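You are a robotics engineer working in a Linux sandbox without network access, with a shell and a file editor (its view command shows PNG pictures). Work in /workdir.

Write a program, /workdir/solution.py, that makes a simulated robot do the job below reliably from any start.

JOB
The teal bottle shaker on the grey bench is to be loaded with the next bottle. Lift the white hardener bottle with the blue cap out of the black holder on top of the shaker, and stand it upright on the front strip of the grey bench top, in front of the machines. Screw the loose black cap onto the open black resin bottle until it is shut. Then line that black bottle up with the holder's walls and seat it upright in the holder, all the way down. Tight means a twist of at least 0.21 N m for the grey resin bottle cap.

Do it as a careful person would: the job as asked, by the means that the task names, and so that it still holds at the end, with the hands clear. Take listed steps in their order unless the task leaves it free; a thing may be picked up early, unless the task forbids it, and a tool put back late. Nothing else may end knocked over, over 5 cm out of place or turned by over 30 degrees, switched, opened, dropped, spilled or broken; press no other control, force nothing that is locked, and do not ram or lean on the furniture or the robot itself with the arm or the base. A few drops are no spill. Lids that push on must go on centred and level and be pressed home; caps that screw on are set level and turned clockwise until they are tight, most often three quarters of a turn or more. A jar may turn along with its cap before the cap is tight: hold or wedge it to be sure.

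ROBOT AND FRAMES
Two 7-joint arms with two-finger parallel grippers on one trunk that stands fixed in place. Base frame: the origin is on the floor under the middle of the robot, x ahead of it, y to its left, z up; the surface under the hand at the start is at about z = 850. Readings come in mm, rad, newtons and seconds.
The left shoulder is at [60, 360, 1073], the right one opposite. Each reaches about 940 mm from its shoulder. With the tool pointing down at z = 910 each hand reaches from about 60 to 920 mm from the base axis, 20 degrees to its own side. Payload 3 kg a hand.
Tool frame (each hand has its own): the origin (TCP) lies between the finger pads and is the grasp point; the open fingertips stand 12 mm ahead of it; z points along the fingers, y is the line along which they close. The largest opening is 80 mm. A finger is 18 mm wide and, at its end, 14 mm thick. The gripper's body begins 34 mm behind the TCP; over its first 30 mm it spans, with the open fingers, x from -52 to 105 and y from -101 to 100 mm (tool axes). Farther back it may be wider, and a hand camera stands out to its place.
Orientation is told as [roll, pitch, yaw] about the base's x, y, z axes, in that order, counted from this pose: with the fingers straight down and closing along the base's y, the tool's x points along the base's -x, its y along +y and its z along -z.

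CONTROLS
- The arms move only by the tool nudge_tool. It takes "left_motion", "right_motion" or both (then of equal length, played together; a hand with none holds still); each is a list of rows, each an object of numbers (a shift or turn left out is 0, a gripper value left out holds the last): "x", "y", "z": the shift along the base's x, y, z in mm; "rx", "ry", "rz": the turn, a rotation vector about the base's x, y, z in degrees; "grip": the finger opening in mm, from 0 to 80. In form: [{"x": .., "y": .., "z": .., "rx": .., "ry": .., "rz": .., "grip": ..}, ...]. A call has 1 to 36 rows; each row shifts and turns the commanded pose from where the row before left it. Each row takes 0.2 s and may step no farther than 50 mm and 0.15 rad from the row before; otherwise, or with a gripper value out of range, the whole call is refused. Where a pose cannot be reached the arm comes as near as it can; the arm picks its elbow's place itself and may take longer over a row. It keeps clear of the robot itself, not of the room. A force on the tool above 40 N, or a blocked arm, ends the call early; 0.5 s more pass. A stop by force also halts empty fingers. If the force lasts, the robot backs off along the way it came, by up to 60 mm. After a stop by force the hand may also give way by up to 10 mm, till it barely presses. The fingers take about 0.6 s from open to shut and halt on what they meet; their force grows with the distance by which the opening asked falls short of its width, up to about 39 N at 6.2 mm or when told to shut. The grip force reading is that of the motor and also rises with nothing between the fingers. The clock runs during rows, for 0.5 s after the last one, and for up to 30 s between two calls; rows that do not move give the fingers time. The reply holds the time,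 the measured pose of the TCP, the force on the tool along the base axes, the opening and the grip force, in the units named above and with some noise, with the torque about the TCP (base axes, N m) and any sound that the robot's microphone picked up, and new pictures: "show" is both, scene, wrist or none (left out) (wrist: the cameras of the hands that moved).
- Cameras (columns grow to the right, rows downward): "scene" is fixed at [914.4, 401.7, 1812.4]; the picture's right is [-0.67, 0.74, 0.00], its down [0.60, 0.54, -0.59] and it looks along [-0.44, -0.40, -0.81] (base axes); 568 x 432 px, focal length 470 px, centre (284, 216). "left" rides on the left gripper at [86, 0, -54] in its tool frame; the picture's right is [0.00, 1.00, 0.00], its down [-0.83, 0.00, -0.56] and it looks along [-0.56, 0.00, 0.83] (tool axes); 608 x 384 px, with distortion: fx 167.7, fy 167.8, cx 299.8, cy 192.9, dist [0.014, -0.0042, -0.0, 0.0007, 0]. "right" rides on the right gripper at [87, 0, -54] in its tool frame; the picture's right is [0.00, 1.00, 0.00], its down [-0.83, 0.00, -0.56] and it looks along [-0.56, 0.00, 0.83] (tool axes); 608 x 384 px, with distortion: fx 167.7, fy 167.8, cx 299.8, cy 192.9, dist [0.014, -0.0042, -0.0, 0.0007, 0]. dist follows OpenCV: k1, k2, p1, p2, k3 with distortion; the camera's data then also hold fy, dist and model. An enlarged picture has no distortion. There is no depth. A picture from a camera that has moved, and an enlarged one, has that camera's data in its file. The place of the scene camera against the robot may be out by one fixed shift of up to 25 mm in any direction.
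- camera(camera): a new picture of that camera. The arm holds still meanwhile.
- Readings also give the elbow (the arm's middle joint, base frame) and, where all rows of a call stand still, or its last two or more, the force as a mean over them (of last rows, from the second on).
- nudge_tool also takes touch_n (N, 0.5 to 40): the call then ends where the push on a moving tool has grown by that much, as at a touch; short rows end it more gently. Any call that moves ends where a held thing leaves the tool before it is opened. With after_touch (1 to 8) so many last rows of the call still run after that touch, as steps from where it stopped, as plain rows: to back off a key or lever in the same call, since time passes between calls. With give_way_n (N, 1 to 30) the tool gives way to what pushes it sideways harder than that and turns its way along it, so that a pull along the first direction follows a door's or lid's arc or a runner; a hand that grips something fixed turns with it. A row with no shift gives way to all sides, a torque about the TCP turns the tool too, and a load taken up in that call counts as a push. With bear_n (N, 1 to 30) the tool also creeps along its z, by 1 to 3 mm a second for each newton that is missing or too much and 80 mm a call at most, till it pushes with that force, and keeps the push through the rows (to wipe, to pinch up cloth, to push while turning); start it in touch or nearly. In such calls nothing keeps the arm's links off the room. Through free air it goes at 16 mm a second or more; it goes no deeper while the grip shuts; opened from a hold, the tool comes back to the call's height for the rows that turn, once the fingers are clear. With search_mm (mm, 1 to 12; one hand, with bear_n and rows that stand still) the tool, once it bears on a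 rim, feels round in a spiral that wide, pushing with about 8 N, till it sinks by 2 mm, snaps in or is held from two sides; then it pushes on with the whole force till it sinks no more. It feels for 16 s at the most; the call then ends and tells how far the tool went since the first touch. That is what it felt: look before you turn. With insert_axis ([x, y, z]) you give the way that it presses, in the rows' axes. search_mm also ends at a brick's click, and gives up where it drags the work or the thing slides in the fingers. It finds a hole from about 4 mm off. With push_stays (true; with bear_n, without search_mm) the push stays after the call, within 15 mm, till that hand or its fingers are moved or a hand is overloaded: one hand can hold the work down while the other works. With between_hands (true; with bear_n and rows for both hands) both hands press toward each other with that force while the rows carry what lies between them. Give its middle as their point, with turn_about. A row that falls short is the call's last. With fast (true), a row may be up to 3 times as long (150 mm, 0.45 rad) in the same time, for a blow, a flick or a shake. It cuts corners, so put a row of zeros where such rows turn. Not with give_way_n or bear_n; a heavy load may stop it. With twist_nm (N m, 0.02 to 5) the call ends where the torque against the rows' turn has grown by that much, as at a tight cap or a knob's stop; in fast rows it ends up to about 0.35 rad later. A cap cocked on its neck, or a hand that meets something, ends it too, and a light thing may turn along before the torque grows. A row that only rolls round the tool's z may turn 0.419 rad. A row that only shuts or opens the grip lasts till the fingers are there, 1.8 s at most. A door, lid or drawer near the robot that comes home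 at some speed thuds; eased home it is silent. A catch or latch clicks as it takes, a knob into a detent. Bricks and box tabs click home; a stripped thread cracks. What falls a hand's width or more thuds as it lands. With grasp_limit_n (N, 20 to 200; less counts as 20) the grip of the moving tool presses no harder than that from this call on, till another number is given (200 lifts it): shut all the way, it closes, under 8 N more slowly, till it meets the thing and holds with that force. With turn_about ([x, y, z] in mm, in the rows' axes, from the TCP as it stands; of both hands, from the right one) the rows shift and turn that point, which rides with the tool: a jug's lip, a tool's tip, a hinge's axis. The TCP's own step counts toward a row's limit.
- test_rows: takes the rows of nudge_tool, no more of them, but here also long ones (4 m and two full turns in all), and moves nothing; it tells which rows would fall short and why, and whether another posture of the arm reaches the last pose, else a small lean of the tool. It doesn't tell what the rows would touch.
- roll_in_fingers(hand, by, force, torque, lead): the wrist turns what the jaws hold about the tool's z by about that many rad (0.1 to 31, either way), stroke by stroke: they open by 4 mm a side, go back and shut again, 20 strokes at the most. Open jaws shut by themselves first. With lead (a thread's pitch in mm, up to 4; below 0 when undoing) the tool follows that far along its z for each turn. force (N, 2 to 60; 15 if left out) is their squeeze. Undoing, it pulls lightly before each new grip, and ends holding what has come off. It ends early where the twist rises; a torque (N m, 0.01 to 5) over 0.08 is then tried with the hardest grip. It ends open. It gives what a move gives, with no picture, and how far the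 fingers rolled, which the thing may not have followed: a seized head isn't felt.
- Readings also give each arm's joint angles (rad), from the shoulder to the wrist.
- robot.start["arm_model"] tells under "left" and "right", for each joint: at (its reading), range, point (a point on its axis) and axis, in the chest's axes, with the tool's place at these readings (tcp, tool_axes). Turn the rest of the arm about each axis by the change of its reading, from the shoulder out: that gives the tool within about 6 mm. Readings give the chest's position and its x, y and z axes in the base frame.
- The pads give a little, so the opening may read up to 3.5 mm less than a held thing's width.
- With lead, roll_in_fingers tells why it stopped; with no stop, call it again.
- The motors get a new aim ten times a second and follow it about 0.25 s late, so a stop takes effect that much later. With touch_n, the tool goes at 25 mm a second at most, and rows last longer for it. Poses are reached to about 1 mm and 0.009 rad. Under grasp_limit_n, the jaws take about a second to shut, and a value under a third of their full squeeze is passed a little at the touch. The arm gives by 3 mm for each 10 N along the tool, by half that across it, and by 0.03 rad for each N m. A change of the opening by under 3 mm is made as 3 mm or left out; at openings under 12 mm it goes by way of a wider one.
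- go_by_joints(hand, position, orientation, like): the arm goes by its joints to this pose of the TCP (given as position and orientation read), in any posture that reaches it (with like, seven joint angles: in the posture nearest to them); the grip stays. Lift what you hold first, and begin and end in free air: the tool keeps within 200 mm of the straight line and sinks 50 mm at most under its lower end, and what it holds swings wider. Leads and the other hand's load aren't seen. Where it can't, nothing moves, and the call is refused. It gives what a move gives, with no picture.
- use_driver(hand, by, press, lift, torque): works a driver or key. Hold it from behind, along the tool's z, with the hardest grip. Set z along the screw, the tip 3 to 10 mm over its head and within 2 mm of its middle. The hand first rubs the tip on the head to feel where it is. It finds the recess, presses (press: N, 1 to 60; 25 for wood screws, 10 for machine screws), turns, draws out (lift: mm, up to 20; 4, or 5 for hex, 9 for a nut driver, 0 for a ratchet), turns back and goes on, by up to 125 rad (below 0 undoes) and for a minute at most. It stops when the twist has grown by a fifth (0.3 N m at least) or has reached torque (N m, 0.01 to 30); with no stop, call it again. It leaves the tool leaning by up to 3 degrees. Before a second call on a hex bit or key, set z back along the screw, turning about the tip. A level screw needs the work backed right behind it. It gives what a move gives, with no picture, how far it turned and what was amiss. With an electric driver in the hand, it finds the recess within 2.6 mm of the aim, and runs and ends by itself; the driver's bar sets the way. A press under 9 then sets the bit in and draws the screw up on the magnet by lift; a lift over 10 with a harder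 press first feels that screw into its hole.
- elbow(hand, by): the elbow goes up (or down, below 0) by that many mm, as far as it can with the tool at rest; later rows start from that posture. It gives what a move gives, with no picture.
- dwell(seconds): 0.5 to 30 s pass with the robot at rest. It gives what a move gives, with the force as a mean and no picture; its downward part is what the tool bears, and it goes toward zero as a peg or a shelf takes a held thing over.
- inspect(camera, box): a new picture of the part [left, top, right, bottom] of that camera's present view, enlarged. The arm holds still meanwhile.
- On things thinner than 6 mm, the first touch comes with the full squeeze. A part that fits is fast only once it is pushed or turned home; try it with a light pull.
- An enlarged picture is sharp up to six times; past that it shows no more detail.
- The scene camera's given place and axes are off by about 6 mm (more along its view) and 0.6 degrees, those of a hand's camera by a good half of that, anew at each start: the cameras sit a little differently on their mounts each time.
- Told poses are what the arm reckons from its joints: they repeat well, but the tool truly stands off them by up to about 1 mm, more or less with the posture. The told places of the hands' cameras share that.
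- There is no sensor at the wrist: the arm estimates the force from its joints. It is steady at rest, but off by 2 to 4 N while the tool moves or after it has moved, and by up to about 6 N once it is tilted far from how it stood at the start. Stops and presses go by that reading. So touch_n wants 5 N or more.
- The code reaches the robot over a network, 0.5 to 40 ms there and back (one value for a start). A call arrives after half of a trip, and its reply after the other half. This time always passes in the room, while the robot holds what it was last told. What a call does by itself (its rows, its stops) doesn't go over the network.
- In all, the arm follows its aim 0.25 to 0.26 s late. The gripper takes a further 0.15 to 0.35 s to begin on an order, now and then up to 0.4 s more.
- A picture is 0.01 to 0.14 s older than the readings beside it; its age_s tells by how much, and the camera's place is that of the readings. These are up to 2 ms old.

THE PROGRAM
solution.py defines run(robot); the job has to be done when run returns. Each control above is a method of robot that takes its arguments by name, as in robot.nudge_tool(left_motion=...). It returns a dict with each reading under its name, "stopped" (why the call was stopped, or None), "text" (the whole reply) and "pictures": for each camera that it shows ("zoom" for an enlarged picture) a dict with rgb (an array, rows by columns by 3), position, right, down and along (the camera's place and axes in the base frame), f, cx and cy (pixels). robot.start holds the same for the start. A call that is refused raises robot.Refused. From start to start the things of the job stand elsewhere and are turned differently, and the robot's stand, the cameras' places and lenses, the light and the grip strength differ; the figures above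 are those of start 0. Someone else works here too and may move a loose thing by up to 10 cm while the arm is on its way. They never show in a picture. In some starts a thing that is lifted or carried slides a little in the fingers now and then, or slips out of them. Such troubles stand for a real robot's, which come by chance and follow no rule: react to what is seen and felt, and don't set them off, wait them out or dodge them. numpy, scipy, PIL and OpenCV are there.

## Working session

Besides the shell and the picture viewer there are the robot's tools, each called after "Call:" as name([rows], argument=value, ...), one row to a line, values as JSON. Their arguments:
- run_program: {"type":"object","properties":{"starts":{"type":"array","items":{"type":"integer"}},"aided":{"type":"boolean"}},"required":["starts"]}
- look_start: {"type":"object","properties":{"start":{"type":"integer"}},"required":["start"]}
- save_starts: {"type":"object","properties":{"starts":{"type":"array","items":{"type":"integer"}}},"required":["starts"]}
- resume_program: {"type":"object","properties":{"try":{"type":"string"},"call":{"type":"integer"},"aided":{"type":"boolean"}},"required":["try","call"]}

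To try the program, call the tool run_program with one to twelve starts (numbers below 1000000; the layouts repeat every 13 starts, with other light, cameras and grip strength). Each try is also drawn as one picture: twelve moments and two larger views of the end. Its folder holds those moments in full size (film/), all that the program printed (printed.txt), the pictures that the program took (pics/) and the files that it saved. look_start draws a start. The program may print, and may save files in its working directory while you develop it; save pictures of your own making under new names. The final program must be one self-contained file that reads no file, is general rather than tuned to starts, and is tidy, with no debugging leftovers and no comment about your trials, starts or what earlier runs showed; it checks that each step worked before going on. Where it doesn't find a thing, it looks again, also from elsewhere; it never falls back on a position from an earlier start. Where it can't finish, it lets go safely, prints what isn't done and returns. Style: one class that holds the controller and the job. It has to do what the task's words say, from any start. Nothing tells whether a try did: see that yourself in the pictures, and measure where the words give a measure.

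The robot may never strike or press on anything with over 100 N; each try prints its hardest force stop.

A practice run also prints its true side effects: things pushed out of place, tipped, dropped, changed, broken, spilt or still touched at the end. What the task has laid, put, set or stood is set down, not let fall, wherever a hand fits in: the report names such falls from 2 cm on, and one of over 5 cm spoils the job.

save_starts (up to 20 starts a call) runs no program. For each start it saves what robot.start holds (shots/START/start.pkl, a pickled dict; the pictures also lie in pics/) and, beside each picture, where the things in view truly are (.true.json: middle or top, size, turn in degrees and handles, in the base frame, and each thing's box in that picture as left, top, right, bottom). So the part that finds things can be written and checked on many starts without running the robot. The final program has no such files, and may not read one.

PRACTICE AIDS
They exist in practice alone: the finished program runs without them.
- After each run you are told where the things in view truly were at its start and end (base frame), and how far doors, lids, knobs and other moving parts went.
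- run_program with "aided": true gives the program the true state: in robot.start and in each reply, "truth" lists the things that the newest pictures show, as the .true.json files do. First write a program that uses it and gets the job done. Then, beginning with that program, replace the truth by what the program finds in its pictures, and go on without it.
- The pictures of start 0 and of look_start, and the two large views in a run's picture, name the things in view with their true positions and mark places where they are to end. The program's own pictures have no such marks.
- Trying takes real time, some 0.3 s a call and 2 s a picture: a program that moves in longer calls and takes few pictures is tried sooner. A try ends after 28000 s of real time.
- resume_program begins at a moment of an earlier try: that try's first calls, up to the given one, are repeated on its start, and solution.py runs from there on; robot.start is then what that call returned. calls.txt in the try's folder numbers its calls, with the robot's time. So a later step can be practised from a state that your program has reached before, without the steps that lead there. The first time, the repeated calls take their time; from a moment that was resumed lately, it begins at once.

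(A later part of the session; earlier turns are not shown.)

Call:
run_program(starts=[520,521,522,523,524,525,526,527,528,529,530,531], aided=true)

```text
start 520: the program crashed; ended at 60 s after 59 calls; force stops 0; side effects: epoxy b was dropped, not set down; hardener bottle was let fall 6 cm into its place; picture: runs/040_start520/film.png
truly, at the start (base frame, mm): hardener bottle middle [789.0, -198.0, 1020.0], turned -97.0 degrees; resin bench front edge top [560.0, 360.0, 850.0], turned -90.0 degrees; grey resin bottle middle [589.0, -120.0, 934.0], turned 54.0 degrees; hardener bottle cap middle [789.0, -198.0, 1087.0], turned -97.0 degrees; grey resin bottle cap middle [550.0, -250.0, 860.0], turned 90.0 degrees; stirring stick middle [696.0, -460.0, 920.0], turned 90.0 degrees; ultrasonic cleaner lid middle [804.0, 130.0, 1005.0], turned to -0.0 degrees (shut 0.0, open 95.0); mixing cup middle [570.0, -530.0, 893.0], turned -110.0 degrees; stirrer pot middle [680.0, -460.0, 890.0], turned 90.0 degrees; bottle shaker plug middle [740.0, -345.0, 882.0], turned 90.0 degrees; bottle shaker mix button middle [695.0, -175.0, 898.0], slid to -0.0 (shut 0.0, open 3.0); curing chamber door middle [712.0, 466.0, 1044.0], turned to 0.0 degrees (shut 0.0, open 110.0); bottle shaker holder middle [790.0, -190.0, 960.0], slid to -0.0 (shut -8.0, open 8.0); bottle shaker power switch middle [695.0, -135.0, 902.0], turned to -7.0 degrees (shut -7.0, open 7.0); ultrasonic cleaner power switch middle [723.0, 200.0, 902.0], turned to -7.0 degrees (shut -7.0, open 7.0); ultrasonic cleaner clean button middle [724.0, 155.0, 898.0], slid to -0.0 (shut 0.0, open 3.0)
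truly, at the end (base frame, mm): hardener bottle middle [790.0, -199.0, 1020.0], turned -91.0 degrees; resin bench front edge top [560.0, 360.0, 850.0], turned -90.0 degrees; grey resin bottle middle [589.0, -120.0, 934.0], turned 54.0 degrees; hardener bottle cap middle [790.0, -199.0, 1087.0], turned -91.0 degrees; bottle shaker holder middle [790.0, -192.0, 960.0], slid to 1.9 (shut -8.0, open 8.0); bottle shaker mix button middle [695.0, -175.0, 898.0], slid to -0.0 (shut 0.0, open 3.0); bottle shaker power switch middle [695.0, -135.0, 902.0], turned to -7.0 degrees (shut -7.0, open 7.0); bottle shaker middle [790.0, -190.0, 892.0], turned -90.0 degrees; bottle shaker plug middle [740.0, -345.0, 882.0], turned 90.0 degrees; stirring stick middle [696.0, -460.0, 920.0], turned 90.0 degrees; grey resin bottle cap middle [550.0, -250.0, 860.0], turned 90.0 degrees; sanding stick middle [1090.0, -170.0, 1248.0], turned -90.0 degrees; bottle shaker cord middle [831.0, -315.0, 865.0]; stirrer pot middle [680.0, -460.0, 890.0], turned 90.0 degrees; ultrasonic cleaner lid middle [804.0, 130.0, 1005.0], turned to -0.0 degrees (shut 0.0, open 95.0); nozzle spanner middle [1090.0, -52.0, 1253.0], turned -90.0 degrees
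truly, parts that move: ultrasonic cleaner lid turns from 0 (shut) to 95 (open) degrees: -0 at the start, -0 to -0 on the way, -0 at the end; bottle shaker mix button slides from 0 (shut) to 3 (open) mm: -0 at the start, -0 to -0 on the way, -0 at the end; curing chamber door turns from 0 (shut) to 110 (open) degrees: 0 at the start, 0 to 0 on the way, 0 at the end; bottle shaker holder slides from -8 (shut) to 8 (open) mm: -0 at the start, -0 to 2 on the way, 1.9 at the end; bottle shaker power switch turns from -7 (shut) to 7 (open) degrees: -7 at the start, -7 to -7 on the way, -7 at the end; ultrasonic cleaner power switch turns from -7 (shut) to 7 (open) degrees: -7 at the start, -7 to -7 on the way, -7 at the end; ultrasonic cleaner clean button slides from 0 (shut) to 3 (open) mm: -0 at the start, -0 to -0 on the way, -0 at the end; vacuum pot power switch turns from -7 (shut) to 7 (open) degrees: -7 at the start, -7 to -7 on the way, -7 at the end
Traceback (most recent call last):
  File "solution.py", line 1099, in run
    at=me.position(); me.clear_hands(); me.look_from(me.hardener.place,outward(me.hardener.place)); c,a,t=_T(me)
                                                                                                          ~~^^^^
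  File "solution.py", line 1091, in _T
    r=me.call('camera',camera='scene'); r=me.call('camera',camera='right')
  File "solution.py", line 465, in call
    reply = getattr(self.robot, control)(**arguments)
  File "solution.py", line 1059, in f
    if control=='camera': me.wide=r['pictures']['right']
                                  ~~~~~~~~~~~~~^^^^^^^^^
KeyError: 'right'

start 521: the program crashed; ended at 66 s after 59 calls; force stops 0; side effects: epoxy b was dropped, not set down; epoxy b/cap was dropped, not set down; hardener bottle was let fall 16 cm into its place; picture: runs/040_start521/film.png
truly, at the start (base frame, mm): hardener bottle middle [840.0, -190.0, 1020.0], turned 90.0 degrees; resin bench front edge top [610.0, 360.0, 850.0], turned -90.0 degrees; grey resin bottle middle [631.0, -104.0, 934.0], turned 169.0 degrees; sooty hot end middle [620.0, 80.0, 873.0], turned -90.0 degrees; sooty hot end middle [620.0, 150.0, 873.0], turned -90.0 degrees; grey resin bottle cap middle [600.0, -250.0, 860.0], turned 90.0 degrees; hardener bottle cap middle [840.0, -190.0, 1087.0], turned 90.0 degrees; ultrasonic cleaner lid middle [854.0, 130.0, 1005.0], turned to -0.0 degrees (shut 0.0, open 95.0); ultrasonic cleaner clean button middle [774.0, 155.0, 898.0], slid to -0.0 (shut 0.0, open 3.0); ultrasonic cleaner power switch middle [774.0, 200.0, 902.0], turned to -7.0 degrees (shut -7.0, open 7.0)
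truly, at the end (base frame, mm): hardener bottle middle [719.0, 38.0, 924.0], turned 111.0 degrees; resin bench front edge top [610.0, 360.0, 850.0], turned -90.0 degrees; grey resin bottle middle [631.0, -104.0, 934.0], turned 169.0 degrees; hardener bottle cap middle [719.0, 38.0, 991.0], turned 111.0 degrees; ultrasonic cleaner lid middle [854.0, 130.0, 1005.0], turned to -0.0 degrees (shut 0.0, open 95.0); bottle shaker power switch middle [745.0, -135.0, 902.0], turned to -7.0 degrees (shut -7.0, open 7.0); sooty hot end middle [620.0, 80.0, 873.0], turned -90.0 degrees; bottle shaker mix button middle [745.0, -175.0, 898.0], slid to -0.0 (shut 0.0, open 3.0); bottle shaker holder middle [840.0, -190.0, 960.0], slid to 0.1 (shut -8.0, open 8.0); sooty hot end middle [620.0, 150.0, 873.0], turned -90.0 degrees; ultrasonic cleaner clean button middle [774.0, 155.0, 898.0], slid to -0.0 (shut 0.0, open 3.0); ultrasonic cleaner power switch middle [774.0, 200.0, 902.0], turned to -7.0 degrees (shut -7.0, open 7.0); grey resin bottle cap middle [600.0, -250.0, 860.0], turned 90.0 degrees; bottle shaker middle [840.0, -190.0, 892.0], turned -90.0 degrees
truly, parts that move: ultrasonic cleaner lid turns from 0 (shut) to 95 (open) degrees: -0 at the start, -0 to -0 on the way, -0 at the end; ultrasonic cleaner clean button slides from 0 (shut) to 3 (open) mm: -0 at the start, -0 to -0 on the way, -0 at the end; ultrasonic cleaner power switch turns from -7 (shut) to 7 (open) degrees: -7 at the start, -7 to -7 on the way, -7 at the end; bottle shaker power switch turns from -7 (shut) to 7 (open) degrees: -7 at the start, -7 to -7 on the way, -7 at the end; bottle shaker mix button slides from 0 (shut) to 3 (open) mm: -0 at the start, -0 to -0 on the way, -0 at the end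; bottle shaker holder slides from -8 (shut) to 8 (open) mm: -0 at the start, -0 to 0.1 on the way, 0.1 at the end; vacuum pot power switch turns from -7 (shut) to 7 (open) degrees: -7 at the start, -7 to -7 on the way, -7 at the end
Traceback (most recent call last):
  File "solution.py", line 1099, in run
    at=me.position(); me.clear_hands(); me.look_from(me.hardener.place,outward(me.hardener.place)); c,a,t=_T(me)
                                                                                                          ~~^^^^
  File "solution.py", line 1091, in _T
    r=me.call('camera',camera='scene'); r=me.call('camera',camera='right')
  File "solution.py", line 465, in call
    reply = getattr(self.robot, control)(**arguments)
  File "solution.py", line 1059, in f
    if control=='camera': me.wide=r['pictures']['right']
                                  ~~~~~~~~~~~~~^^^^^^^^^
KeyError: 'right'

start 522: the program crashed; ended at 69 s after 60 calls; force stops 0; side effects: sooty hot end tipped; epoxy b tipped; sooty hot end was pushed out of place; epoxy b was dropped, not set down; epoxy b/cap was dropped, not set down; picture: runs/040_start522/film.png
truly, at the start (base frame, mm): hardener bottle middle [790.0, -190.0, 1020.0], turned 90.0 degrees; resin bench front edge top [560.0, 360.0, 850.0], turned -90.0 degrees; grey resin bottle middle [565.0, -104.0, 934.0], turned -26.0 degrees; ultrasonic cleaner lid middle [804.0, 130.0, 1005.0], turned to -0.0 degrees (shut 0.0, open 95.0); sooty hot end middle [570.0, 80.0, 873.0], turned -90.0 degrees; sooty hot end middle [570.0, 150.0, 873.0], turned -90.0 degrees; ultrasonic cleaner clean button middle [724.0, 155.0, 898.0], slid to -0.0 (shut 0.0, open 3.0); ultrasonic cleaner power switch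 middle [723.0, 200.0, 902.0], turned to -7.0 degrees (shut -7.0, open 7.0); hardener bottle cap middle [790.0, -190.0, 1087.0], turned 90.0 degrees; bottle shaker power switch middle [695.0, -135.0, 902.0], turned to -7.0 degrees (shut -7.0, open 7.0); grey resin bottle cap middle [550.0, -250.0, 860.0], turned 90.0 degrees; curing chamber door middle [712.0, 466.0, 1044.0], turned to 0.0 degrees (shut 0.0, open 110.0); bottle shaker mix button middle [695.0, -175.0, 898.0], slid to -0.0 (shut 0.0, open 3.0); bottle shaker holder middle [790.0, -190.0, 960.0], slid to -0.0 (shut -8.0, open 8.0); washed resin castle middle [560.0, 410.0, 882.0], turned -90.0 degrees; stirring stick middle [696.0, -460.0, 920.0], turned 90.0 degrees
truly, at the end (base frame, mm): hardener bottle middle [518.0, 195.0, 32.0], turned -16.0 degrees; resin bench front edge top [560.0, 360.0, 850.0], turned -90.0 degrees; grey resin bottle middle [565.0, -104.0, 934.0], turned -26.0 degrees; sooty hot end middle [570.0, 76.0, 873.0], turned -95.0 degrees; sooty hot end middle [588.0, 119.0, 860.0], turned -23.0 degrees; ultrasonic cleaner lid middle [804.0, 130.0, 1005.0], turned to -0.0 degrees (shut 0.0, open 95.0); ultrasonic cleaner clean button middle [724.0, 155.0, 898.0], slid to -0.0 (shut 0.0, open 3.0); ultrasonic cleaner power switch middle [723.0, 200.0, 902.0], turned to -7.0 degrees (shut -7.0, open 7.0); curing chamber door middle [712.0, 466.0, 1044.0], turned to 0.0 degrees (shut 0.0, open 110.0); washed resin rabbit middle [564.0, 510.0, 882.0], turned -90.0 degrees
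truly, parts that move: ultrasonic cleaner lid turns from 0 (shut) to 95 (open) degrees: -0 at the start, -0 to -0 on the way, -0 at the end; ultrasonic cleaner clean button slides from 0 (shut) to 3 (open) mm: -0 at the start, -0 to -0 on the way, -0 at the end; ultrasonic cleaner power switch turns from -7 (shut) to 7 (open) degrees: -7 at the start, -7 to -7 on the way, -7 at the end; bottle shaker power switch turns from -7 (shut) to 7 (open) degrees: -7 at the start, -7 to -7 on the way, -7 at the end; curing chamber door turns from 0 (shut) to 110 (open) degrees: 0 at the start, 0 to 0 on the way, 0 at the end; bottle shaker mix button slides from 0 (shut) to 3 (open) mm: -0 at the start, -0 to -0 on the way, -0 at the end; bottle shaker holder slides from -8 (shut) to 8 (open) mm: -0 at the start, -0 to -0 on the way, 0 at the end; vacuum pot power switch turns from -7 (shut) to 7 (open) degrees: -7 at the start, -7 to -7 on the way, -7 at the end
Traceback (most recent call last):
  File "solution.py", line 1099, in run
    at=me.position(); me.clear_hands(); me.look_from(me.hardener.place,outward(me.hardener.place)); c,a,t=_T(me)
                                                                                                          ~~^^^^
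  File "solution.py", line 1091, in _T
    r=me.call('camera',camera='scene'); r=me.call('camera',camera='right')
  File "solution.py", line 465, in call
    reply = getattr(self.robot, control)(**arguments)
  File "solution.py", line 1059, in f
    if control=='camera': me.wide=r['pictures']['right']
                                  ~~~~~~~~~~~~~^^^^^^^^^
KeyError: 'right'

start 523: the program crashed; ended at 67 s after 60 calls; force stops 0; side effects: epoxy b was dropped, not set down; epoxy b/cap was dropped, not set down; hardener bottle was let fall 16 cm into its place; picture: runs/040_start523/film.png
truly, at the start (base frame, mm): hardener bottle middle [740.0, -190.0, 1020.0], turned 90.0 degrees; resin bench front edge top [510.0, 360.0, 850.0], turned -90.0 degrees; grey resin bottle middle [517.0, -115.0, 934.0], turned 100.0 degrees; hardener bottle cap middle [740.0, -190.0, 1087.0], turned 90.0 degrees; ultrasonic cleaner lid middle [754.0, 130.0, 1005.0], turned to -0.0 degrees (shut 0.0, open 95.0); grey resin bottle cap middle [500.0, -250.0, 860.0], turned 90.0 degrees; ultrasonic cleaner clean button middle [674.0, 155.0, 898.0], slid to -0.0 (shut 0.0, open 3.0); sooty hot end middle [520.0, 80.0, 873.0], turned -90.0 degrees; sooty hot end middle [520.0, 150.0, 873.0], turned -90.0 degrees; ultrasonic cleaner power switch middle [674.0, 200.0, 902.0], turned to -7.0 degrees (shut -7.0, open 7.0); bottle shaker mix button middle [645.0, -175.0, 898.0], slid to -0.0 (shut 0.0, open 3.0); bottle shaker power switch middle [645.0, -135.0, 902.0], turned to -7.0 degrees (shut -7.0, open 7.0); bottle shaker holder middle [740.0, -190.0, 960.0], slid to -0.0 (shut -8.0, open 8.0); stirring stick middle [646.0, -460.0, 920.0], turned 90.0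 degrees; bottle shaker plug middle [690.0, -345.0, 882.0], turned 90.0 degrees; curing chamber door middle [662.0, 466.0, 1044.0], turned to 0.0 degrees (shut 0.0, open 110.0)
truly, at the end (base frame, mm): hardener bottle middle [510.0, 238.0, 924.0], turned 123.0 degrees; resin bench front edge top [510.0, 360.0, 850.0], turned -90.0 degrees; grey resin bottle middle [517.0, -115.0, 934.0], turned 100.0 degrees; hardener bottle cap middle [510.0, 238.0, 991.0], turned 123.0 degrees; sooty hot end middle [520.0, 150.0, 873.0], turned -90.0 degrees; ultrasonic cleaner lid middle [754.0, 130.0, 1005.0], turned to -0.0 degrees (shut 0.0, open 95.0); sooty hot end middle [520.0, 80.0, 873.0], turned -90.0 degrees; ultrasonic cleaner power switch middle [674.0, 200.0, 902.0], turned to -7.0 degrees (shut -7.0, open 7.0); ultrasonic cleaner clean button middle [674.0, 155.0, 898.0], slid to -0.0 (shut 0.0, open 3.0); curing chamber door middle [662.0, 466.0, 1044.0], turned to 0.0 degrees (shut 0.0, open 110.0); washed resin rabbit middle [514.0, 510.0, 882.0], turned -90.0 degrees; washed resin castle middle [510.0, 410.0, 882.0], turned -90.0 degrees
truly, parts that move: ultrasonic cleaner lid turns from 0 (shut) to 95 (open) degrees: -0 at the start, -0 to -0 on the way, -0 at the end; ultrasonic cleaner clean button slides from 0 (shut) to 3 (open) mm: -0 at the start, -0 to -0 on the way, -0 at the end; ultrasonic cleaner power switch turns from -7 (shut) to 7 (open) degrees: -7 at the start, -7 to -7 on the way, -7 at the end; bottle shaker mix button slides from 0 (shut) to 3 (open) mm: -0 at the start, -0 to -0 on the way, -0 at the end; bottle shaker power switch turns from -7 (shut) to 7 (open) degrees: -7 at the start, -7 to -7 on the way, -7 at the end; bottle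 shaker holder slides from -8 (shut) to 8 (open) mm: -0 at the start, -0 to 0.1 on the way, 0.1 at the end; curing chamber door turns from 0 (shut) to 110 (open) degrees: 0 at the start, 0 to 0 on the way, 0 at the end; vacuum pot power switch turns from -7 (shut) to 7 (open) degrees: -7 at the start, -7 to -7 on the way, -7 at the end
Traceback (most recent call last):
  File "solution.py", line 1099, in run
    at=me.position(); me.clear_hands(); me.look_from(me.hardener.place,outward(me.hardener.place)); c,a,t=_T(me)
                                                                                                          ~~^^^^
  File "solution.py", line 1091, in _T
    r=me.call('camera',camera='scene'); r=me.call('camera',camera='right')
  File "solution.py", line 465, in call
    reply = getattr(self.robot, control)(**arguments)
  File "solution.py", line 1059, in f
    if control=='camera': me.wide=r['pictures']['right']
                                  ~~~~~~~~~~~~~^^^^^^^^^
KeyError: 'right'

start 524: the program crashed; ended at 65 s after 59 calls; force stops 0; side effects: epoxy b was dropped, not set down; epoxy b/cap was dropped, not set down; hardener bottle was let fall 18 cm into its place; picture: runs/040_start524/film.png
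truly, at the start (base frame, mm): hardener bottle middle [790.0, -190.0, 1020.0], turned 90.0 degrees; resin bench front edge top [560.0, 360.0, 850.0], turned -90.0 degrees; grey resin bottle middle [564.0, -86.0, 934.0], turned -156.0 degrees; bottle shaker holder well top [790.0, -190.0, 946.0], turned -90.0 degrees; hardener bottle cap middle [790.0, -190.0, 1087.0], turned 90.0 degrees; curing chamber door middle [712.0, 466.0, 1044.0], turned to 0.0 degrees (shut 0.0, open 110.0); ultrasonic cleaner lid middle [804.0, 130.0, 1005.0], turned to -0.0 degrees (shut 0.0, open 95.0); bottle shaker holder middle [790.0, -190.0, 960.0], slid to -0.0 (shut -8.0, open 8.0); ultrasonic cleaner power switch middle [724.0, 200.0, 902.0], turned to -7.0 degrees (shut -7.0, open 7.0); sooty hot end middle [570.0, 150.0, 873.0], turned -90.0 degrees; ultrasonic cleaner clean button middle [724.0, 155.0, 898.0], slid to -0.0 (shut 0.0, open 3.0); stirring stick middle [696.0, -460.0, 920.0], turned 90.0 degrees; bottle shaker plug middle [740.0, -345.0, 882.0], turned 90.0 degrees; bottle shaker mix button middle [695.0, -175.0, 898.0], slid to -0.0 (shut 0.0, open 3.0); sooty hot end middle [570.0, 80.0, 873.0], turned -90.0 degrees; bottle shaker power switch middle [695.0, -135.0, 902.0], turned to -7.0 degrees (shut -7.0, open 7.0)
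truly, at the end (base frame, mm): hardener bottle middle [658.0, 62.0, 924.0], turned 111.0 degrees; resin bench front edge top [560.0, 360.0, 850.0], turned -90.0 degrees; grey resin bottle middle [564.0, -86.0, 934.0], turned -156.0 degrees; bottle shaker holder well top [790.0, -190.0, 946.0], turned -90.0 degrees; hardener bottle cap middle [658.0, 62.0, 991.0], turned 111.0 degrees; ultrasonic cleaner lid middle [804.0, 130.0, 1005.0], turned to -0.0 degrees (shut 0.0, open 95.0); sooty hot end middle [570.0, 80.0, 873.0], turned -90.0 degrees; bottle shaker power switch middle [695.0, -135.0, 902.0], turned to -7.0 degrees (shut -7.0, open 7.0); ultrasonic cleaner clean button middle [724.0, 155.0, 898.0], slid to -0.0 (shut 0.0, open 3.0); sooty hot end middle [570.0, 150.0, 873.0], turned -90.0 degrees; bottle shaker holder middle [790.0, -190.0, 960.0], slid to -0.1 (shut -8.0, open 8.0); bottle shaker mix button middle [695.0, -175.0, 898.0], slid to -0.0 (shut 0.0, open 3.0); ultrasonic cleaner power switch middle [724.0, 200.0, 902.0], turned to -7.0 degrees (shut -7.0, open 7.0); bottle shaker middle [790.0, -190.0, 892.0], turned -90.0 degrees; washed resin rabbit middle [564.0, 510.0, 882.0], turned -90.0 degrees
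truly, parts that move: curing chamber door turns from 0 (shut) to 110 (open) degrees: 0 at the start, 0 to 0 on the way, 0 at the end; ultrasonic cleaner lid turns from 0 (shut) to 95 (open) degrees: -0 at the start, -0 to -0 on the way, -0 at the end; bottle shaker holder slides from -8 (shut) to 8 (open) mm: -0 at the start, -0.1 to -0 on the way, -0.1 at the end; ultrasonic cleaner power switch turns from -7 (shut) to 7 (open) degrees: -7 at the start, -7 to -7 on the way, -7 at the end; ultrasonic cleaner clean button slides from 0 (shut) to 3 (open) mm: -0 at the start, -0 to -0 on the way, -0 at the end; bottle shaker mix button slides from 0 (shut) to 3 (open) mm: -0 at the start, -0 to -0 on the way, -0 at the end; bottle shaker power switch turns from -7 (shut) to 7 (open) degrees: -7 at the start, -7 to -7 on the way, -7 at the end; vacuum pot power switch turns from -7 (shut) to 7 (open) degrees: -7 at the start, -7 to -7 on the way, -7 at the end
Traceback (most recent call last):
  File "solution.py", line 1099, in run
    at=me.position(); me.clear_hands(); me.look_from(me.hardener.place,outward(me.hardener.place)); c,a,t=_T(me)
                                                                                                          ~~^^^^
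  File "solution.py", line 1091, in _T
    r=me.call('camera',camera='scene'); r=me.call('camera',camera='right')
  File "solution.py", line 465, in call
    reply = getattr(self.robot, control)(**arguments)
  File "solution.py", line 1059, in f
    if control=='camera': me.wide=r['pictures']['right']
                                  ~~~~~~~~~~~~~^^^^^^^^^
KeyError: 'right'

start 525: the program crashed; ended at 68 s after 60 calls; force stops 0; side effects: epoxy b was dropped, not set down; epoxy b/cap was dropped, not set down; hardener bottle was let fall 19 cm into its place; picture: runs/040_start525/film.png
truly, at the start (base frame, mm): hardener bottle middle [792.0, -234.0, 1020.0], turned -165.0 degrees; resin bench front edge top [560.0, 310.0, 850.0], turned -90.0 degrees; grey resin bottle middle [554.0, -168.0, 934.0], turned 165.0 degrees; hardener bottle cap middle [792.0, -234.0, 1087.0], turned -165.0 degrees; grey resin bottle cap middle [550.0, -300.0, 860.0], turned 90.0 degrees; ultrasonic cleaner lid middle [804.0, 80.0, 1005.0], turned to -0.0 degrees (shut 0.0, open 95.0); bottle shaker mix button middle [695.0, -225.0, 898.0], slid to -0.0 (shut 0.0, open 3.0); bottle shaker power switch middle [695.0, -185.0, 902.0], turned to -7.0 degrees (shut -7.0, open 7.0); bottle shaker holder middle [790.0, -240.0, 960.0], slid to -0.0 (shut -8.0, open 8.0); curing chamber door middle [712.0, 416.0, 1044.0], turned to 0.0 degrees (shut 0.0, open 110.0); stirring stick middle [696.0, -510.0, 920.0], turned 90.0 degrees; ultrasonic cleaner power switch middle [724.0, 150.0, 902.0], turned to -7.0 degrees (shut -7.0, open 7.0); ultrasonic cleaner clean button middle [724.0, 105.0, 898.0], slid to -0.0 (shut 0.0, open 3.0); bottle shaker plug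 middle [740.0, -395.0, 882.0], turned 90.0 degrees; sooty hot end middle [570.0, 100.0, 873.0], turned -90.0 degrees; sooty hot end middle [570.0, 30.0, 873.0], turned -90.0 degrees
truly, at the end (base frame, mm): hardener bottle middle [560.0, 191.0, 924.0], turned -127.0 degrees; resin bench front edge top [560.0, 310.0, 850.0], turned -90.0 degrees; grey resin bottle middle [554.0, -168.0, 934.0], turned 165.0 degrees; hardener bottle cap middle [560.0, 191.0, 991.0], turned -127.0 degrees; sooty hot end middle [570.0, 100.0, 873.0], turned -90.0 degrees; ultrasonic cleaner lid middle [804.0, 80.0, 1005.0], turned to -0.0 degrees (shut 0.0, open 95.0); sooty hot end middle [570.0, 30.0, 873.0], turned -90.0 degrees; ultrasonic cleaner power switch middle [724.0, 150.0, 902.0], turned to -7.0 degrees (shut -7.0, open 7.0); ultrasonic cleaner clean button middle [724.0, 105.0, 898.0], slid to -0.0 (shut 0.0, open 3.0); curing chamber door middle [712.0, 416.0, 1044.0], turned to 0.0 degrees (shut 0.0, open 110.0); washed resin castle middle [560.0, 360.0, 882.0], turned -90.0 degrees
truly, parts that move: ultrasonic cleaner lid turns from 0 (shut) to 95 (open) degrees: -0 at the start, -0 to -0 on the way, -0 at the end; bottle shaker mix button slides from 0 (shut) to 3 (open) mm: -0 at the start, -0 to -0 on the way, -0 at the end; bottle shaker power switch turns from -7 (shut) to 7 (open) degrees: -7 at the start, -7 to -7 on the way, -7 at the end; bottle shaker holder slides from -8 (shut) to 8 (open) mm: -0 at the start, -0.4 to -0 on the way, -0.4 at the end; curing chamber door turns from 0 (shut) to 110 (open) degrees: 0 at the start, 0 to 0 on the way, 0 at the end; ultrasonic cleaner power switch turns from -7 (shut) to 7 (open) degrees: -7 at the start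, -7 to -7 on the way, -7 at the end; ultrasonic cleaner clean button slides from 0 (shut) to 3 (open) mm: -0 at the start, -0 to -0 on the way, -0 at the end; vacuum pot power switch turns from -7 (shut) to 7 (open) degrees: -7 at the start, -7 to -7 on the way, -7 at the end
Traceback (most recent call last):
  File "solution.py", line 1099, in run
    at=me.position(); me.clear_hands(); me.look_from(me.hardener.place,outward(me.hardener.place)); c,a,t=_T(me)
                                                                                                          ~~^^^^
  File "solution.py", line 1091, in _T
    r=me.call('camera',camera='scene'); r=me.call('camera',camera='right')
  File "solution.py", line 465, in call
    reply = getattr(self.robot, control)(**arguments)
  File "solution.py", line 1059, in f
    if control=='camera': me.wide=r['pictures']['right']
                                  ~~~~~~~~~~~~~^^^^^^^^^
KeyError: 'right'

start 526: the program crashed; ended at 65 s after 59 calls; force stops 0; side effects: epoxy b was dropped, not set down; epoxy b/cap was dropped, not set down; hardener bottle was let fall 19 cm into its place; picture: runs/040_start526/film.png
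truly, at the start (base frame, mm): hardener bottle middle [840.0, -190.0, 1020.0], turned 90.0 degrees; resin bench front edge top [610.0, 360.0, 850.0], turned -90.0 degrees; grey resin bottle middle [640.0, -98.0, 934.0], turned 62.0 degrees; hardener bottle cap middle [840.0, -190.0, 1087.0], turned 90.0 degrees; sooty hot end middle [620.0, 150.0, 873.0], turned -90.0 degrees; sooty hot end middle [620.0, 80.0, 873.0], turned -90.0 degrees; grey resin bottle cap middle [600.0, -250.0, 860.0], turned 90.0 degrees; bottle shaker holder middle [840.0, -190.0, 960.0], slid to -0.0 (shut -8.0, open 8.0); stirring stick middle [746.0, -460.0, 920.0], turned 90.0 degrees; bottle shaker mix button middle [745.0, -175.0, 898.0], slid to -0.0 (shut 0.0, open 3.0); ultrasonic cleaner power switch middle [773.0, 200.0, 902.0], turned to -7.0 degrees (shut -7.0, open 7.0); ultrasonic cleaner clean button middle [774.0, 155.0, 898.0], slid to -0.0 (shut 0.0, open 3.0); bottle shaker power switch middle [745.0, -135.0, 902.0], turned to -7.0 degrees (shut -7.0, open 7.0); bottle shaker plug middle [790.0, -345.0, 882.0], turned 90.0 degrees; washed resin castle middle [610.0, 410.0, 882.0], turned -90.0 degrees; ultrasonic cleaner lid middle [854.0, 130.0, 1005.0], turned to -0.0 degrees (shut 0.0, open 95.0)
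truly, at the end (base frame, mm): hardener bottle middle [678.0, 112.0, 924.0], turned 114.0 degrees; resin bench front edge top [610.0, 360.0, 850.0], turned -90.0 degrees; grey resin bottle middle [640.0, -98.0, 934.0], turned 62.0 degrees; bottle shaker holder well top [840.0, -190.0, 946.0], turned -90.0 degrees; hardener bottle cap middle [678.0, 112.0, 991.0], turned 114.0 degrees; ultrasonic cleaner lid middle [854.0, 130.0, 1005.0], turned to -0.0 degrees (shut 0.0, open 95.0); sooty hot end middle [620.0, 80.0, 873.0], turned -90.0 degrees; sooty hot end middle [620.0, 150.0, 873.0], turned -90.0 degrees; ultrasonic cleaner clean button middle [774.0, 155.0, 898.0], slid to -0.0 (shut 0.0, open 3.0); bottle shaker power switch middle [745.0, -135.0, 902.0], turned to -7.0 degrees (shut -7.0, open 7.0); ultrasonic cleaner power switch middle [773.0, 200.0, 902.0], turned to -7.0 degrees (shut -7.0, open 7.0); bottle shaker mix button middle [745.0, -175.0, 898.0], slid to -0.0 (shut 0.0, open 3.0); bottle shaker holder middle [840.0, -190.0, 960.0], slid to -0.0 (shut -8.0, open 8.0)
truly, parts that move: bottle shaker holder slides from -8 (shut) to 8 (open) mm: -0 at the start, -0 to -0 on the way, -0 at the end; bottle shaker mix button slides from 0 (shut) to 3 (open) mm: -0 at the start, -0 to -0 on the way, -0 at the end; ultrasonic cleaner power switch turns from -7 (shut) to 7 (open) degrees: -7 at the start, -7 to -7 on the way, -7 at the end; ultrasonic cleaner clean button slides from 0 (shut) to 3 (open) mm: -0 at the start, -0 to -0 on the way, -0 at the end; bottle shaker power switch turns from -7 (shut) to 7 (open) degrees: -7 at the start, -7 to -7 on the way, -7 at the end; ultrasonic cleaner lid turns from 0 (shut) to 95 (open) degrees: -0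 at the start, -0 to -0 on the way, -0 at the end; vacuum pot power switch turns from -7 (shut) to 7 (open) degrees: -7 at the start, -7 to -7 on the way, -7 at the end; curing chamber door turns from 0 (shut) to 110 (open) degrees: 0 at the start, 0 to 0 on the way, 0 at the end
Traceback (most recent call last):
  File "solution.py", line 1099, in run
    at=me.position(); me.clear_hands(); me.look_from(me.hardener.place,outward(me.hardener.place)); c,a,t=_T(me)
                                                                                                          ~~^^^^
  File "solution.py", line 1091, in _T
    r=me.call('camera',camera='scene'); r=me.call('camera',camera='right')
  File "solution.py", line 465, in call
    reply = getattr(self.robot, control)(**arguments)
  File "solution.py", line 1059, in f
    if control=='camera': me.wide=r['pictures']['right']
                                  ~~~~~~~~~~~~~^^^^^^^^^
KeyError: 'right'

start 527: the program crashed; ended at 67 s after 61 calls; force stops 0; side effects: epoxy b tipped; epoxy b was dropped, not set down; epoxy b/cap was dropped, not set down; picture: runs/040_start527/film.png
truly, at the start (base frame, mm): hardener bottle middle [740.0, -190.0, 1020.0], turned 90.0 degrees; resin bench front edge top [510.0, 360.0, 850.0], turned -90.0 degrees; grey resin bottle middle [533.0, -105.0, 934.0], turned -131.0 degrees; hardener bottle cap middle [740.0, -190.0, 1087.0], turned 90.0 degrees; stirring stick middle [646.0, -460.0, 920.0], turned 90.0 degrees; ultrasonic cleaner lid middle [754.0, 130.0, 1005.0], turned to -0.0 degrees (shut 0.0, open 95.0); bottle shaker plug middle [690.0, -345.0, 882.0], turned 90.0 degrees; bottle shaker holder middle [740.0, -190.0, 960.0], slid to -0.0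 (shut -8.0, open 8.0); stirrer pot middle [630.0, -460.0, 890.0], turned 90.0 degrees; bottle shaker mix button middle [645.0, -175.0, 898.0], slid to -0.0 (shut 0.0, open 3.0); curing chamber door middle [662.0, 466.0, 1044.0], turned to 0.0 degrees (shut 0.0, open 110.0); grey resin bottle cap middle [500.0, -250.0, 860.0], turned 90.0 degrees; ultrasonic cleaner power switch middle [674.0, 200.0, 902.0], turned to -7.0 degrees (shut -7.0, open 7.0); vacuum pot power switch middle [725.0, -495.0, 905.0], turned to -7.0 degrees (shut -7.0, open 7.0); bottle shaker power switch middle [645.0, -135.0, 902.0], turned to -7.0 degrees (shut -7.0, open 7.0); ultrasonic cleaner clean button middle [674.0, 155.0, 898.0], slid to -0.0 (shut 0.0, open 3.0)
truly, at the end (base frame, mm): hardener bottle middle [566.0, 177.0, 882.0], turned -110.0 degrees; resin bench front edge top [510.0, 360.0, 850.0], turned -90.0 degrees; grey resin bottle middle [533.0, -105.0, 934.0], turned -131.0 degrees; sooty hot end middle [515.0, 137.0, 873.0], turned -104.0 degrees; ultrasonic cleaner lid middle [754.0, 130.0, 1005.0], turned to -0.0 degrees (shut 0.0, open 95.0); sooty hot end middle [520.0, 80.0, 873.0], turned -90.0 degrees; hardener bottle cap middle [629.0, 154.0, 882.0], turned -110.0 degrees; ultrasonic cleaner power switch middle [674.0, 200.0, 902.0], turned to -7.0 degrees (shut -7.0, open 7.0); ultrasonic cleaner clean button middle [674.0, 155.0, 898.0], slid to -0.0 (shut 0.0, open 3.0); curing chamber door middle [662.0, 466.0, 1044.0], turned to 0.0 degrees (shut 0.0, open 110.0); washed resin rabbit middle [514.0, 510.0, 882.0], turned -90.0 degrees; washed resin castle middle [510.0, 410.0, 882.0], turned -90.0 degrees
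truly, parts that move: ultrasonic cleaner lid turns from 0 (shut) to 95 (open) degrees: -0 at the start, -0 to -0 on the way, -0 at the end; bottle shaker holder slides from -8 (shut) to 8 (open) mm: -0 at the start, -0 to -0 on the way, -0 at the end; bottle shaker mix button slides from 0 (shut) to 3 (open) mm: -0 at the start, -0 to -0 on the way, -0 at the end; curing chamber door turns from 0 (shut) to 110 (open) degrees: 0 at the start, 0 to 0 on the way, 0 at the end; ultrasonic cleaner power switch turns from -7 (shut) to 7 (open) degrees: -7 at the start, -7 to -7 on the way, -7 at the end; vacuum pot power switch turns from -7 (shut) to 7 (open) degrees: -7 at the start, -7 to -7 on the way, -7 at the end; bottle shaker power switch turns from -7 (shut) to 7 (open) degrees: -7 at the start, -7 to -7 on the way, -7 at the end; ultrasonic cleaner clean button slides from 0 (shut) to 3 (open) mm: -0 at the start, -0 to -0 on the way, -0 at the end
Traceback (most recent call last):
  File "solution.py", line 1099, in run
    at=me.position(); me.clear_hands(); me.look_from(me.hardener.place,outward(me.hardener.place)); c,a,t=_T(me)
                                                                                                          ~~^^^^
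  File "solution.py", line 1091, in _T
    r=me.call('camera',camera='scene'); r=me.call('camera',camera='right')
  File "solution.py", line 465, in call
    reply = getattr(self.robot, control)(**arguments)
  File "solution.py", line 1059, in f
    if control=='camera': me.wide=r['pictures']['right']
                                  ~~~~~~~~~~~~~^^^^^^^^^
KeyError: 'right'

start 528: the program crashed; ended at 66 s after 59 calls; force stops 0; side effects: sooty hot end tipped; sooty hot end was pushed out of place; epoxy b was dropped, not set down; epoxy b/cap was dropped, not set down; picture: runs/040_start528/film.png
truly, at the start (base frame, mm): hardener bottle middle [740.0, -190.0, 1020.0], turned 90.0 degrees; resin bench front edge top [510.0, 360.0, 850.0], turned -90.0 degrees; grey resin bottle middle [532.0, -93.0, 934.0], turned 99.0 degrees; bottle shaker holder well top [740.0, -190.0, 946.0], turned -90.0 degrees; ultrasonic cleaner lid middle [754.0, 130.0, 1005.0], turned to -0.0 degrees (shut 0.0, open 95.0); curing chamber door middle [662.0, 466.0, 1044.0], turned to 0.0 degrees (shut 0.0, open 110.0); ultrasonic cleaner power switch middle [673.0, 200.0, 902.0], turned to -7.0 degrees (shut -7.0, open 7.0); hardener bottle cap middle [740.0, -190.0, 1087.0], turned 90.0 degrees; ultrasonic cleaner clean button middle [674.0, 155.0, 898.0], slid to -0.0 (shut 0.0, open 3.0); grey resin bottle cap middle [500.0, -250.0, 860.0], turned 90.0 degrees; sooty hot end middle [520.0, 150.0, 873.0], turned -90.0 degrees; bottle shaker mix button middle [645.0, -175.0, 898.0], slid to -0.0 (shut 0.0, open 3.0); bottle shaker power switch middle [645.0, -135.0, 902.0], turned to -7.0 degrees (shut -7.0, open 7.0); bottle shaker holder middle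 [740.0, -190.0, 960.0], slid to -0.0 (shut -8.0, open 8.0); sooty hot end middle [520.0, 80.0, 873.0], turned -90.0 degrees; curing chamber cure button middle [655.0, 462.0, 896.0], slid to -0.0 (shut 0.0, open 3.0)
truly, at the end (base frame, mm): hardener bottle middle [272.0, 81.0, 77.0], turned -117.0 degrees; resin bench front edge top [510.0, 360.0, 850.0], turned -90.0 degrees; grey resin bottle middle [532.0, -93.0, 934.0], turned 99.0 degrees; bottle shaker holder well top [740.0, -190.0, 946.0], turned -90.0 degrees; ultrasonic cleaner lid middle [754.0, 130.0, 1005.0], turned to -0.0 degrees (shut 0.0, open 95.0); sooty hot end middle [520.0, 80.0, 873.0], turned -90.0 degrees; ultrasonic cleaner clean button middle [674.0, 155.0, 898.0], slid to -0.0 (shut 0.0, open 3.0); sooty hot end middle [490.0, 150.0, 857.0], turned -90.0 degrees; ultrasonic cleaner power switch middle [673.0, 200.0, 902.0], turned to -6.9 degrees (shut -7.0, open 7.0); washed resin rabbit middle [514.0, 510.0, 882.0], turned -90.0 degrees; curing chamber door middle [662.0, 466.0, 1044.0], turned to 0.0 degrees (shut 0.0, open 110.0); bottle shaker power switch middle [645.0, -135.0, 902.0], turned to -7.0 degrees (shut -7.0, open 7.0); washed resin castle middle [510.0, 410.0, 882.0], turned -90.0 degrees
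truly, parts that move: ultrasonic cleaner lid turns from 0 (shut) to 95 (open) degrees: -0 at the start, -0 to -0 on the way, -0 at the end; curing chamber door turns from 0 (shut) to 110 (open) degrees: 0 at the start, 0 to 0 on the way, 0 at the end; ultrasonic cleaner power switch turns from -7 (shut) to 7 (open) degrees: -7 at the start, -7 to -6.9 on the way, -6.9 at the end; ultrasonic cleaner clean button slides from 0 (shut) to 3 (open) mm: -0 at the start, -0 to -0 on the way, -0 at the end; bottle shaker mix button slides from 0 (shut) to 3 (open) mm: -0 at the start, -0 to -0 on the way, -0 at the end; bottle shaker power switch turns from -7 (shut) to 7 (open) degrees: -7 at the start, -7 to -7 on the way, -7 at the end; bottle shaker holder slides from -8 (shut) to 8 (open) mm: -0 at the start, -0 to 0.1 on the way, 0.1 at the end; curing chamber cure button slides from 0 (shut) to 3 (open) mm: -0 at the start, -0 to -0 on the way, -0 at the end
Traceback (most recent call last):
  File "solution.py", line 1099, in run
    at=me.position(); me.clear_hands(); me.look_from(me.hardener.place,outward(me.hardener.place)); c,a,t=_T(me)
                                                                                                          ~~^^^^
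  File "solution.py", line 1091, in _T
    r=me.call('camera',camera='scene'); r=me.call('camera',camera='right')
  File "solution.py", line 465, in call
    reply = getattr(self.robot, control)(**arguments)
  File "solution.py", line 1059, in f
    if control=='camera': me.wide=r['pictures']['right']
                                  ~~~~~~~~~~~~~^^^^^^^^^
KeyError: 'right'

start 529: the program crashed; ended at 64 s after 59 calls; force stops 0; side effects: epoxy b tipped; epoxy b was dropped, not set down; epoxy b/cap was dropped, not set down; picture: runs/040_start529/film.png
truly, at the start (base frame, mm): hardener bottle middle [740.0, -190.0, 1020.0], turned 90.0 degrees; resin bench front edge top [510.0, 360.0, 850.0], turned -90.0 degrees; grey resin bottle middle [514.0, -119.0, 934.0], turned 30.0 degrees; hardener bottle cap middle [740.0, -190.0, 1087.0], turned 90.0 degrees; ultrasonic cleaner lid middle [754.0, 130.0, 1005.0], turned to -0.0 degrees (shut 0.0, open 95.0); ultrasonic cleaner power switch middle [674.0, 200.0, 902.0], turned to -7.0 degrees (shut -7.0, open 7.0); ultrasonic cleaner clean button middle [674.0, 155.0, 898.0], slid to -0.0 (shut 0.0, open 3.0); sooty hot end middle [520.0, 150.0, 873.0], turned -90.0 degrees; curing chamber door middle [662.0, 466.0, 1044.0], turned to 0.0 degrees (shut 0.0, open 110.0); sooty hot end middle [520.0, 80.0, 873.0], turned -90.0 degrees; bottle shaker holder middle [740.0, -190.0, 960.0], slid to -0.0 (shut -8.0, open 8.0); bottle shaker mix button middle [645.0, -175.0, 898.0], slid to -0.0 (shut 0.0, open 3.0); washed resin castle middle [510.0, 410.0, 882.0], turned -90.0 degrees; bottle shaker power switch middle [645.0, -135.0, 902.0], turned to -7.0 degrees (shut -7.0, open 7.0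); stirring stick middle [646.0, -460.0, 920.0], turned 90.0 degrees; bottle shaker plug middle [690.0, -345.0, 882.0], turned 90.0 degrees
truly, at the end (base frame, mm): hardener bottle middle [719.0, -30.0, 882.0], turned 60.0 degrees; resin bench front edge top [510.0, 360.0, 850.0], turned -90.0 degrees; grey resin bottle middle [514.0, -119.0, 934.0], turned 30.0 degrees; ultrasonic cleaner lid middle [754.0, 130.0, 1005.0], turned to -0.0 degrees (shut 0.0, open 95.0); bottle shaker power switch middle [645.0, -135.0, 902.0], turned to -7.0 degrees (shut -7.0, open 7.0); bottle shaker holder middle [740.0, -190.0, 960.0], slid to -0.0 (shut -8.0, open 8.0); bottle shaker mix button middle [645.0, -175.0, 898.0], slid to -0.0 (shut 0.0, open 3.0); sooty hot end middle [520.0, 80.0, 873.0], turned -90.0 degrees; ultrasonic cleaner clean button middle [674.0, 155.0, 898.0], slid to -0.0 (shut 0.0, open 3.0); hardener bottle cap middle [777.0, -64.0, 882.0], turned 60.0 degrees; bottle shaker middle [740.0, -190.0, 892.0], turned -90.0 degrees; ultrasonic cleaner power switch middle [674.0, 200.0, 902.0], turned to -7.0 degrees (shut -7.0, open 7.0); sooty hot end middle [520.0, 150.0, 873.0], turned -90.0 degrees; curing chamber door middle [662.0, 466.0, 1044.0], turned to 0.0 degrees (shut 0.0, open 110.0); washed resin rabbit middle [514.0, 510.0, 882.0], turned -90.0 degrees; grey resin bottle cap middle [500.0, -250.0, 860.0], turned 90.0 degrees
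truly, parts that move: ultrasonic cleaner lid turns from 0 (shut) to 95 (open) degrees: -0 at the start, -0 to -0 on the way, -0 at the end; ultrasonic cleaner power switch turns from -7 (shut) to 7 (open) degrees: -7 at the start, -7 to -7 on the way, -7 at the end; ultrasonic cleaner clean button slides from 0 (shut) to 3 (open) mm: -0 at the start, -0 to -0 on the way, -0 at the end; curing chamber door turns from 0 (shut) to 110 (open) degrees: 0 at the start, 0 to 0 on the way, 0 at the end; bottle shaker holder slides from -8 (shut) to 8 (open) mm: -0 at the start, -0 to -0 on the way, -0 at the end; bottle shaker mix button slides from 0 (shut) to 3 (open) mm: -0 at the start, -0 to -0 on the way, -0 at the end; bottle shaker power switch turns from -7 (shut) to 7 (open) degrees: -7 at the start, -7 to -7 on the way, -7 at the end; vacuum pot power switch turns from -7 (shut) to 7 (open) degrees: -7 at the start, -7 to -7 on the way, -7 at the end
Traceback (most recent call last):
  File "solution.py", line 1099, in run
    at=me.position(); me.clear_hands(); me.look_from(me.hardener.place,outward(me.hardener.place)); c,a,t=_T(me)
                                                                                                          ~~^^^^
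  File "solution.py", line 1091, in _T
    r=me.call('camera',camera='scene'); r=me.call('camera',camera='right')
  File "solution.py", line 465, in call
    reply = getattr(self.robot, control)(**arguments)
  File "solution.py", line 1059, in f
    if control=='camera': me.wide=r['pictures']['right']
                                  ~~~~~~~~~~~~~^^^^^^^^^
KeyError: 'right'

start 530: the program crashed; ended at 61 s after 59 calls; force stops 0; side effects: none; picture: runs/040_start530/film.png
truly, at the start (base frame, mm): hardener bottle middle [840.0, -190.0, 1020.0], turned 90.0 degrees; resin bench front edge top [610.0, 360.0, 850.0], turned -90.0 degrees; grey resin bottle middle [616.0, -84.0, 934.0], turned 171.0 degrees; bottle shaker holder well top [840.0, -190.0, 946.0], turned -90.0 degrees; ultrasonic cleaner lid middle [854.0, 130.0, 1005.0], turned to -0.0 degrees (shut 0.0, open 95.0); ultrasonic cleaner power switch middle [774.0, 200.0, 902.0], turned to -7.0 degrees (shut -7.0, open 7.0); ultrasonic cleaner clean button middle [774.0, 155.0, 898.0], slid to -0.0 (shut 0.0, open 3.0); curing chamber door middle [762.0, 466.0, 1044.0], turned to 0.0 degrees (shut 0.0, open 110.0); sooty hot end middle [620.0, 150.0, 873.0], turned -90.0 degrees; hardener bottle cap middle [840.0, -190.0, 1087.0], turned 90.0 degrees; sooty hot end middle [620.0, 80.0, 873.0], turned -90.0 degrees; washed resin castle middle [610.0, 410.0, 882.0], turned -90.0 degrees; curing chamber cure button middle [755.0, 462.0, 896.0], slid to -0.0 (shut 0.0, open 3.0); grey resin bottle cap middle [600.0, -250.0, 860.0], turned 90.0 degrees; bottle shaker mix button middle [745.0, -175.0, 898.0], slid to -0.0 (shut 0.0, open 3.0); bottle shaker holder middle [840.0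, -190.0, 960.0], slid to -0.0 (shut -8.0, open 8.0)
truly, at the end (base frame, mm): hardener bottle middle [840.0, -191.0, 1020.0], turned 92.0 degrees; resin bench front edge top [610.0, 360.0, 850.0], turned -90.0 degrees; grey resin bottle middle [616.0, -84.0, 934.0], turned 171.0 degrees; bottle shaker holder well top [840.0, -190.0, 946.0], turned -90.0 degrees; hardener bottle cap middle [840.0, -191.0, 1087.0], turned 92.0 degrees; bottle shaker holder middle [840.0, -190.0, 960.0], slid to -0.0 (shut -8.0, open 8.0); bottle shaker mix button middle [745.0, -175.0, 898.0], slid to -0.0 (shut 0.0, open 3.0); bottle shaker power switch middle [745.0, -135.0, 902.0], turned to -7.0 degrees (shut -7.0, open 7.0); bottle shaker middle [840.0, -190.0, 892.0], turned -90.0 degrees; bottle shaker plug middle [790.0, -345.0, 882.0], turned 90.0 degrees; grey resin bottle cap middle [600.0, -250.0, 860.0], turned 90.0 degrees; stirring stick middle [746.0, -460.0, 920.0], turned 90.0 degrees; bottle shaker cord middle [880.0, -316.0, 865.0]; stirrer pot middle [730.0, -460.0, 890.0], turned 90.0 degrees; vacuum pot power switch middle [825.0, -495.0, 905.0], turned to -7.0 degrees (shut -7.0, open 7.0); ultrasonic cleaner lid middle [854.0, 130.0, 1005.0], turned to -0.0 degrees (shut 0.0, open 95.0)
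truly, parts that move: ultrasonic cleaner lid turns from 0 (shut) to 95 (open) degrees: -0 at the start, -0 to -0 on the way, -0 at the end; ultrasonic cleaner power switch turns from -7 (shut) to 7 (open) degrees: -7 at the start, -7 to -7 on the way, -7 at the end; ultrasonic cleaner clean button slides from 0 (shut) to 3 (open) mm: -0 at the start, -0 to -0 on the way, -0 at the end; curing chamber door turns from 0 (shut) to 110 (open) degrees: 0 at the start, 0 to 0 on the way, 0 at the end; curing chamber cure button slides from 0 (shut) to 3 (open) mm: -0 at the start, -0 to -0 on the way, -0 at the end; bottle shaker mix button slides from 0 (shut) to 3 (open) mm: -0 at the start, -0 to -0 on the way, -0 at the end; bottle shaker holder slides from -8 (shut) to 8 (open) mm: -0 at the start, -0 to -0 on the way, -0 at the end; bottle shaker power switch turns from -7 (shut) to 7 (open) degrees: -7 at the start, -7 to -7 on the way, -7 at the end
Traceback (most recent call last):
  File "solution.py", line 1099, in run
    at=me.position(); me.clear_hands(); me.look_from(me.hardener.place,outward(me.hardener.place)); c,a,t=_T(me)
                                                                                                          ~~^^^^
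  File "solution.py", line 1091, in _T
    r=me.call('camera',camera='scene'); r=me.call('camera',camera='right')
  File "solution.py", line 465, in call
    reply = getattr(self.robot, control)(**arguments)
  File "solution.py", line 1059, in f
    if control=='camera': me.wide=r['pictures']['right']
                                  ~~~~~~~~~~~~~^^^^^^^^^
KeyError: 'right'

start 531: the program crashed; ended at 69 s after 64 calls; force stops 0; side effects: epoxy b tipped; epoxy b was dropped, not set down; epoxy b/cap was dropped, not set down; hardener bottle was let fall 23 cm into its place; picture: runs/040_start531/film.png
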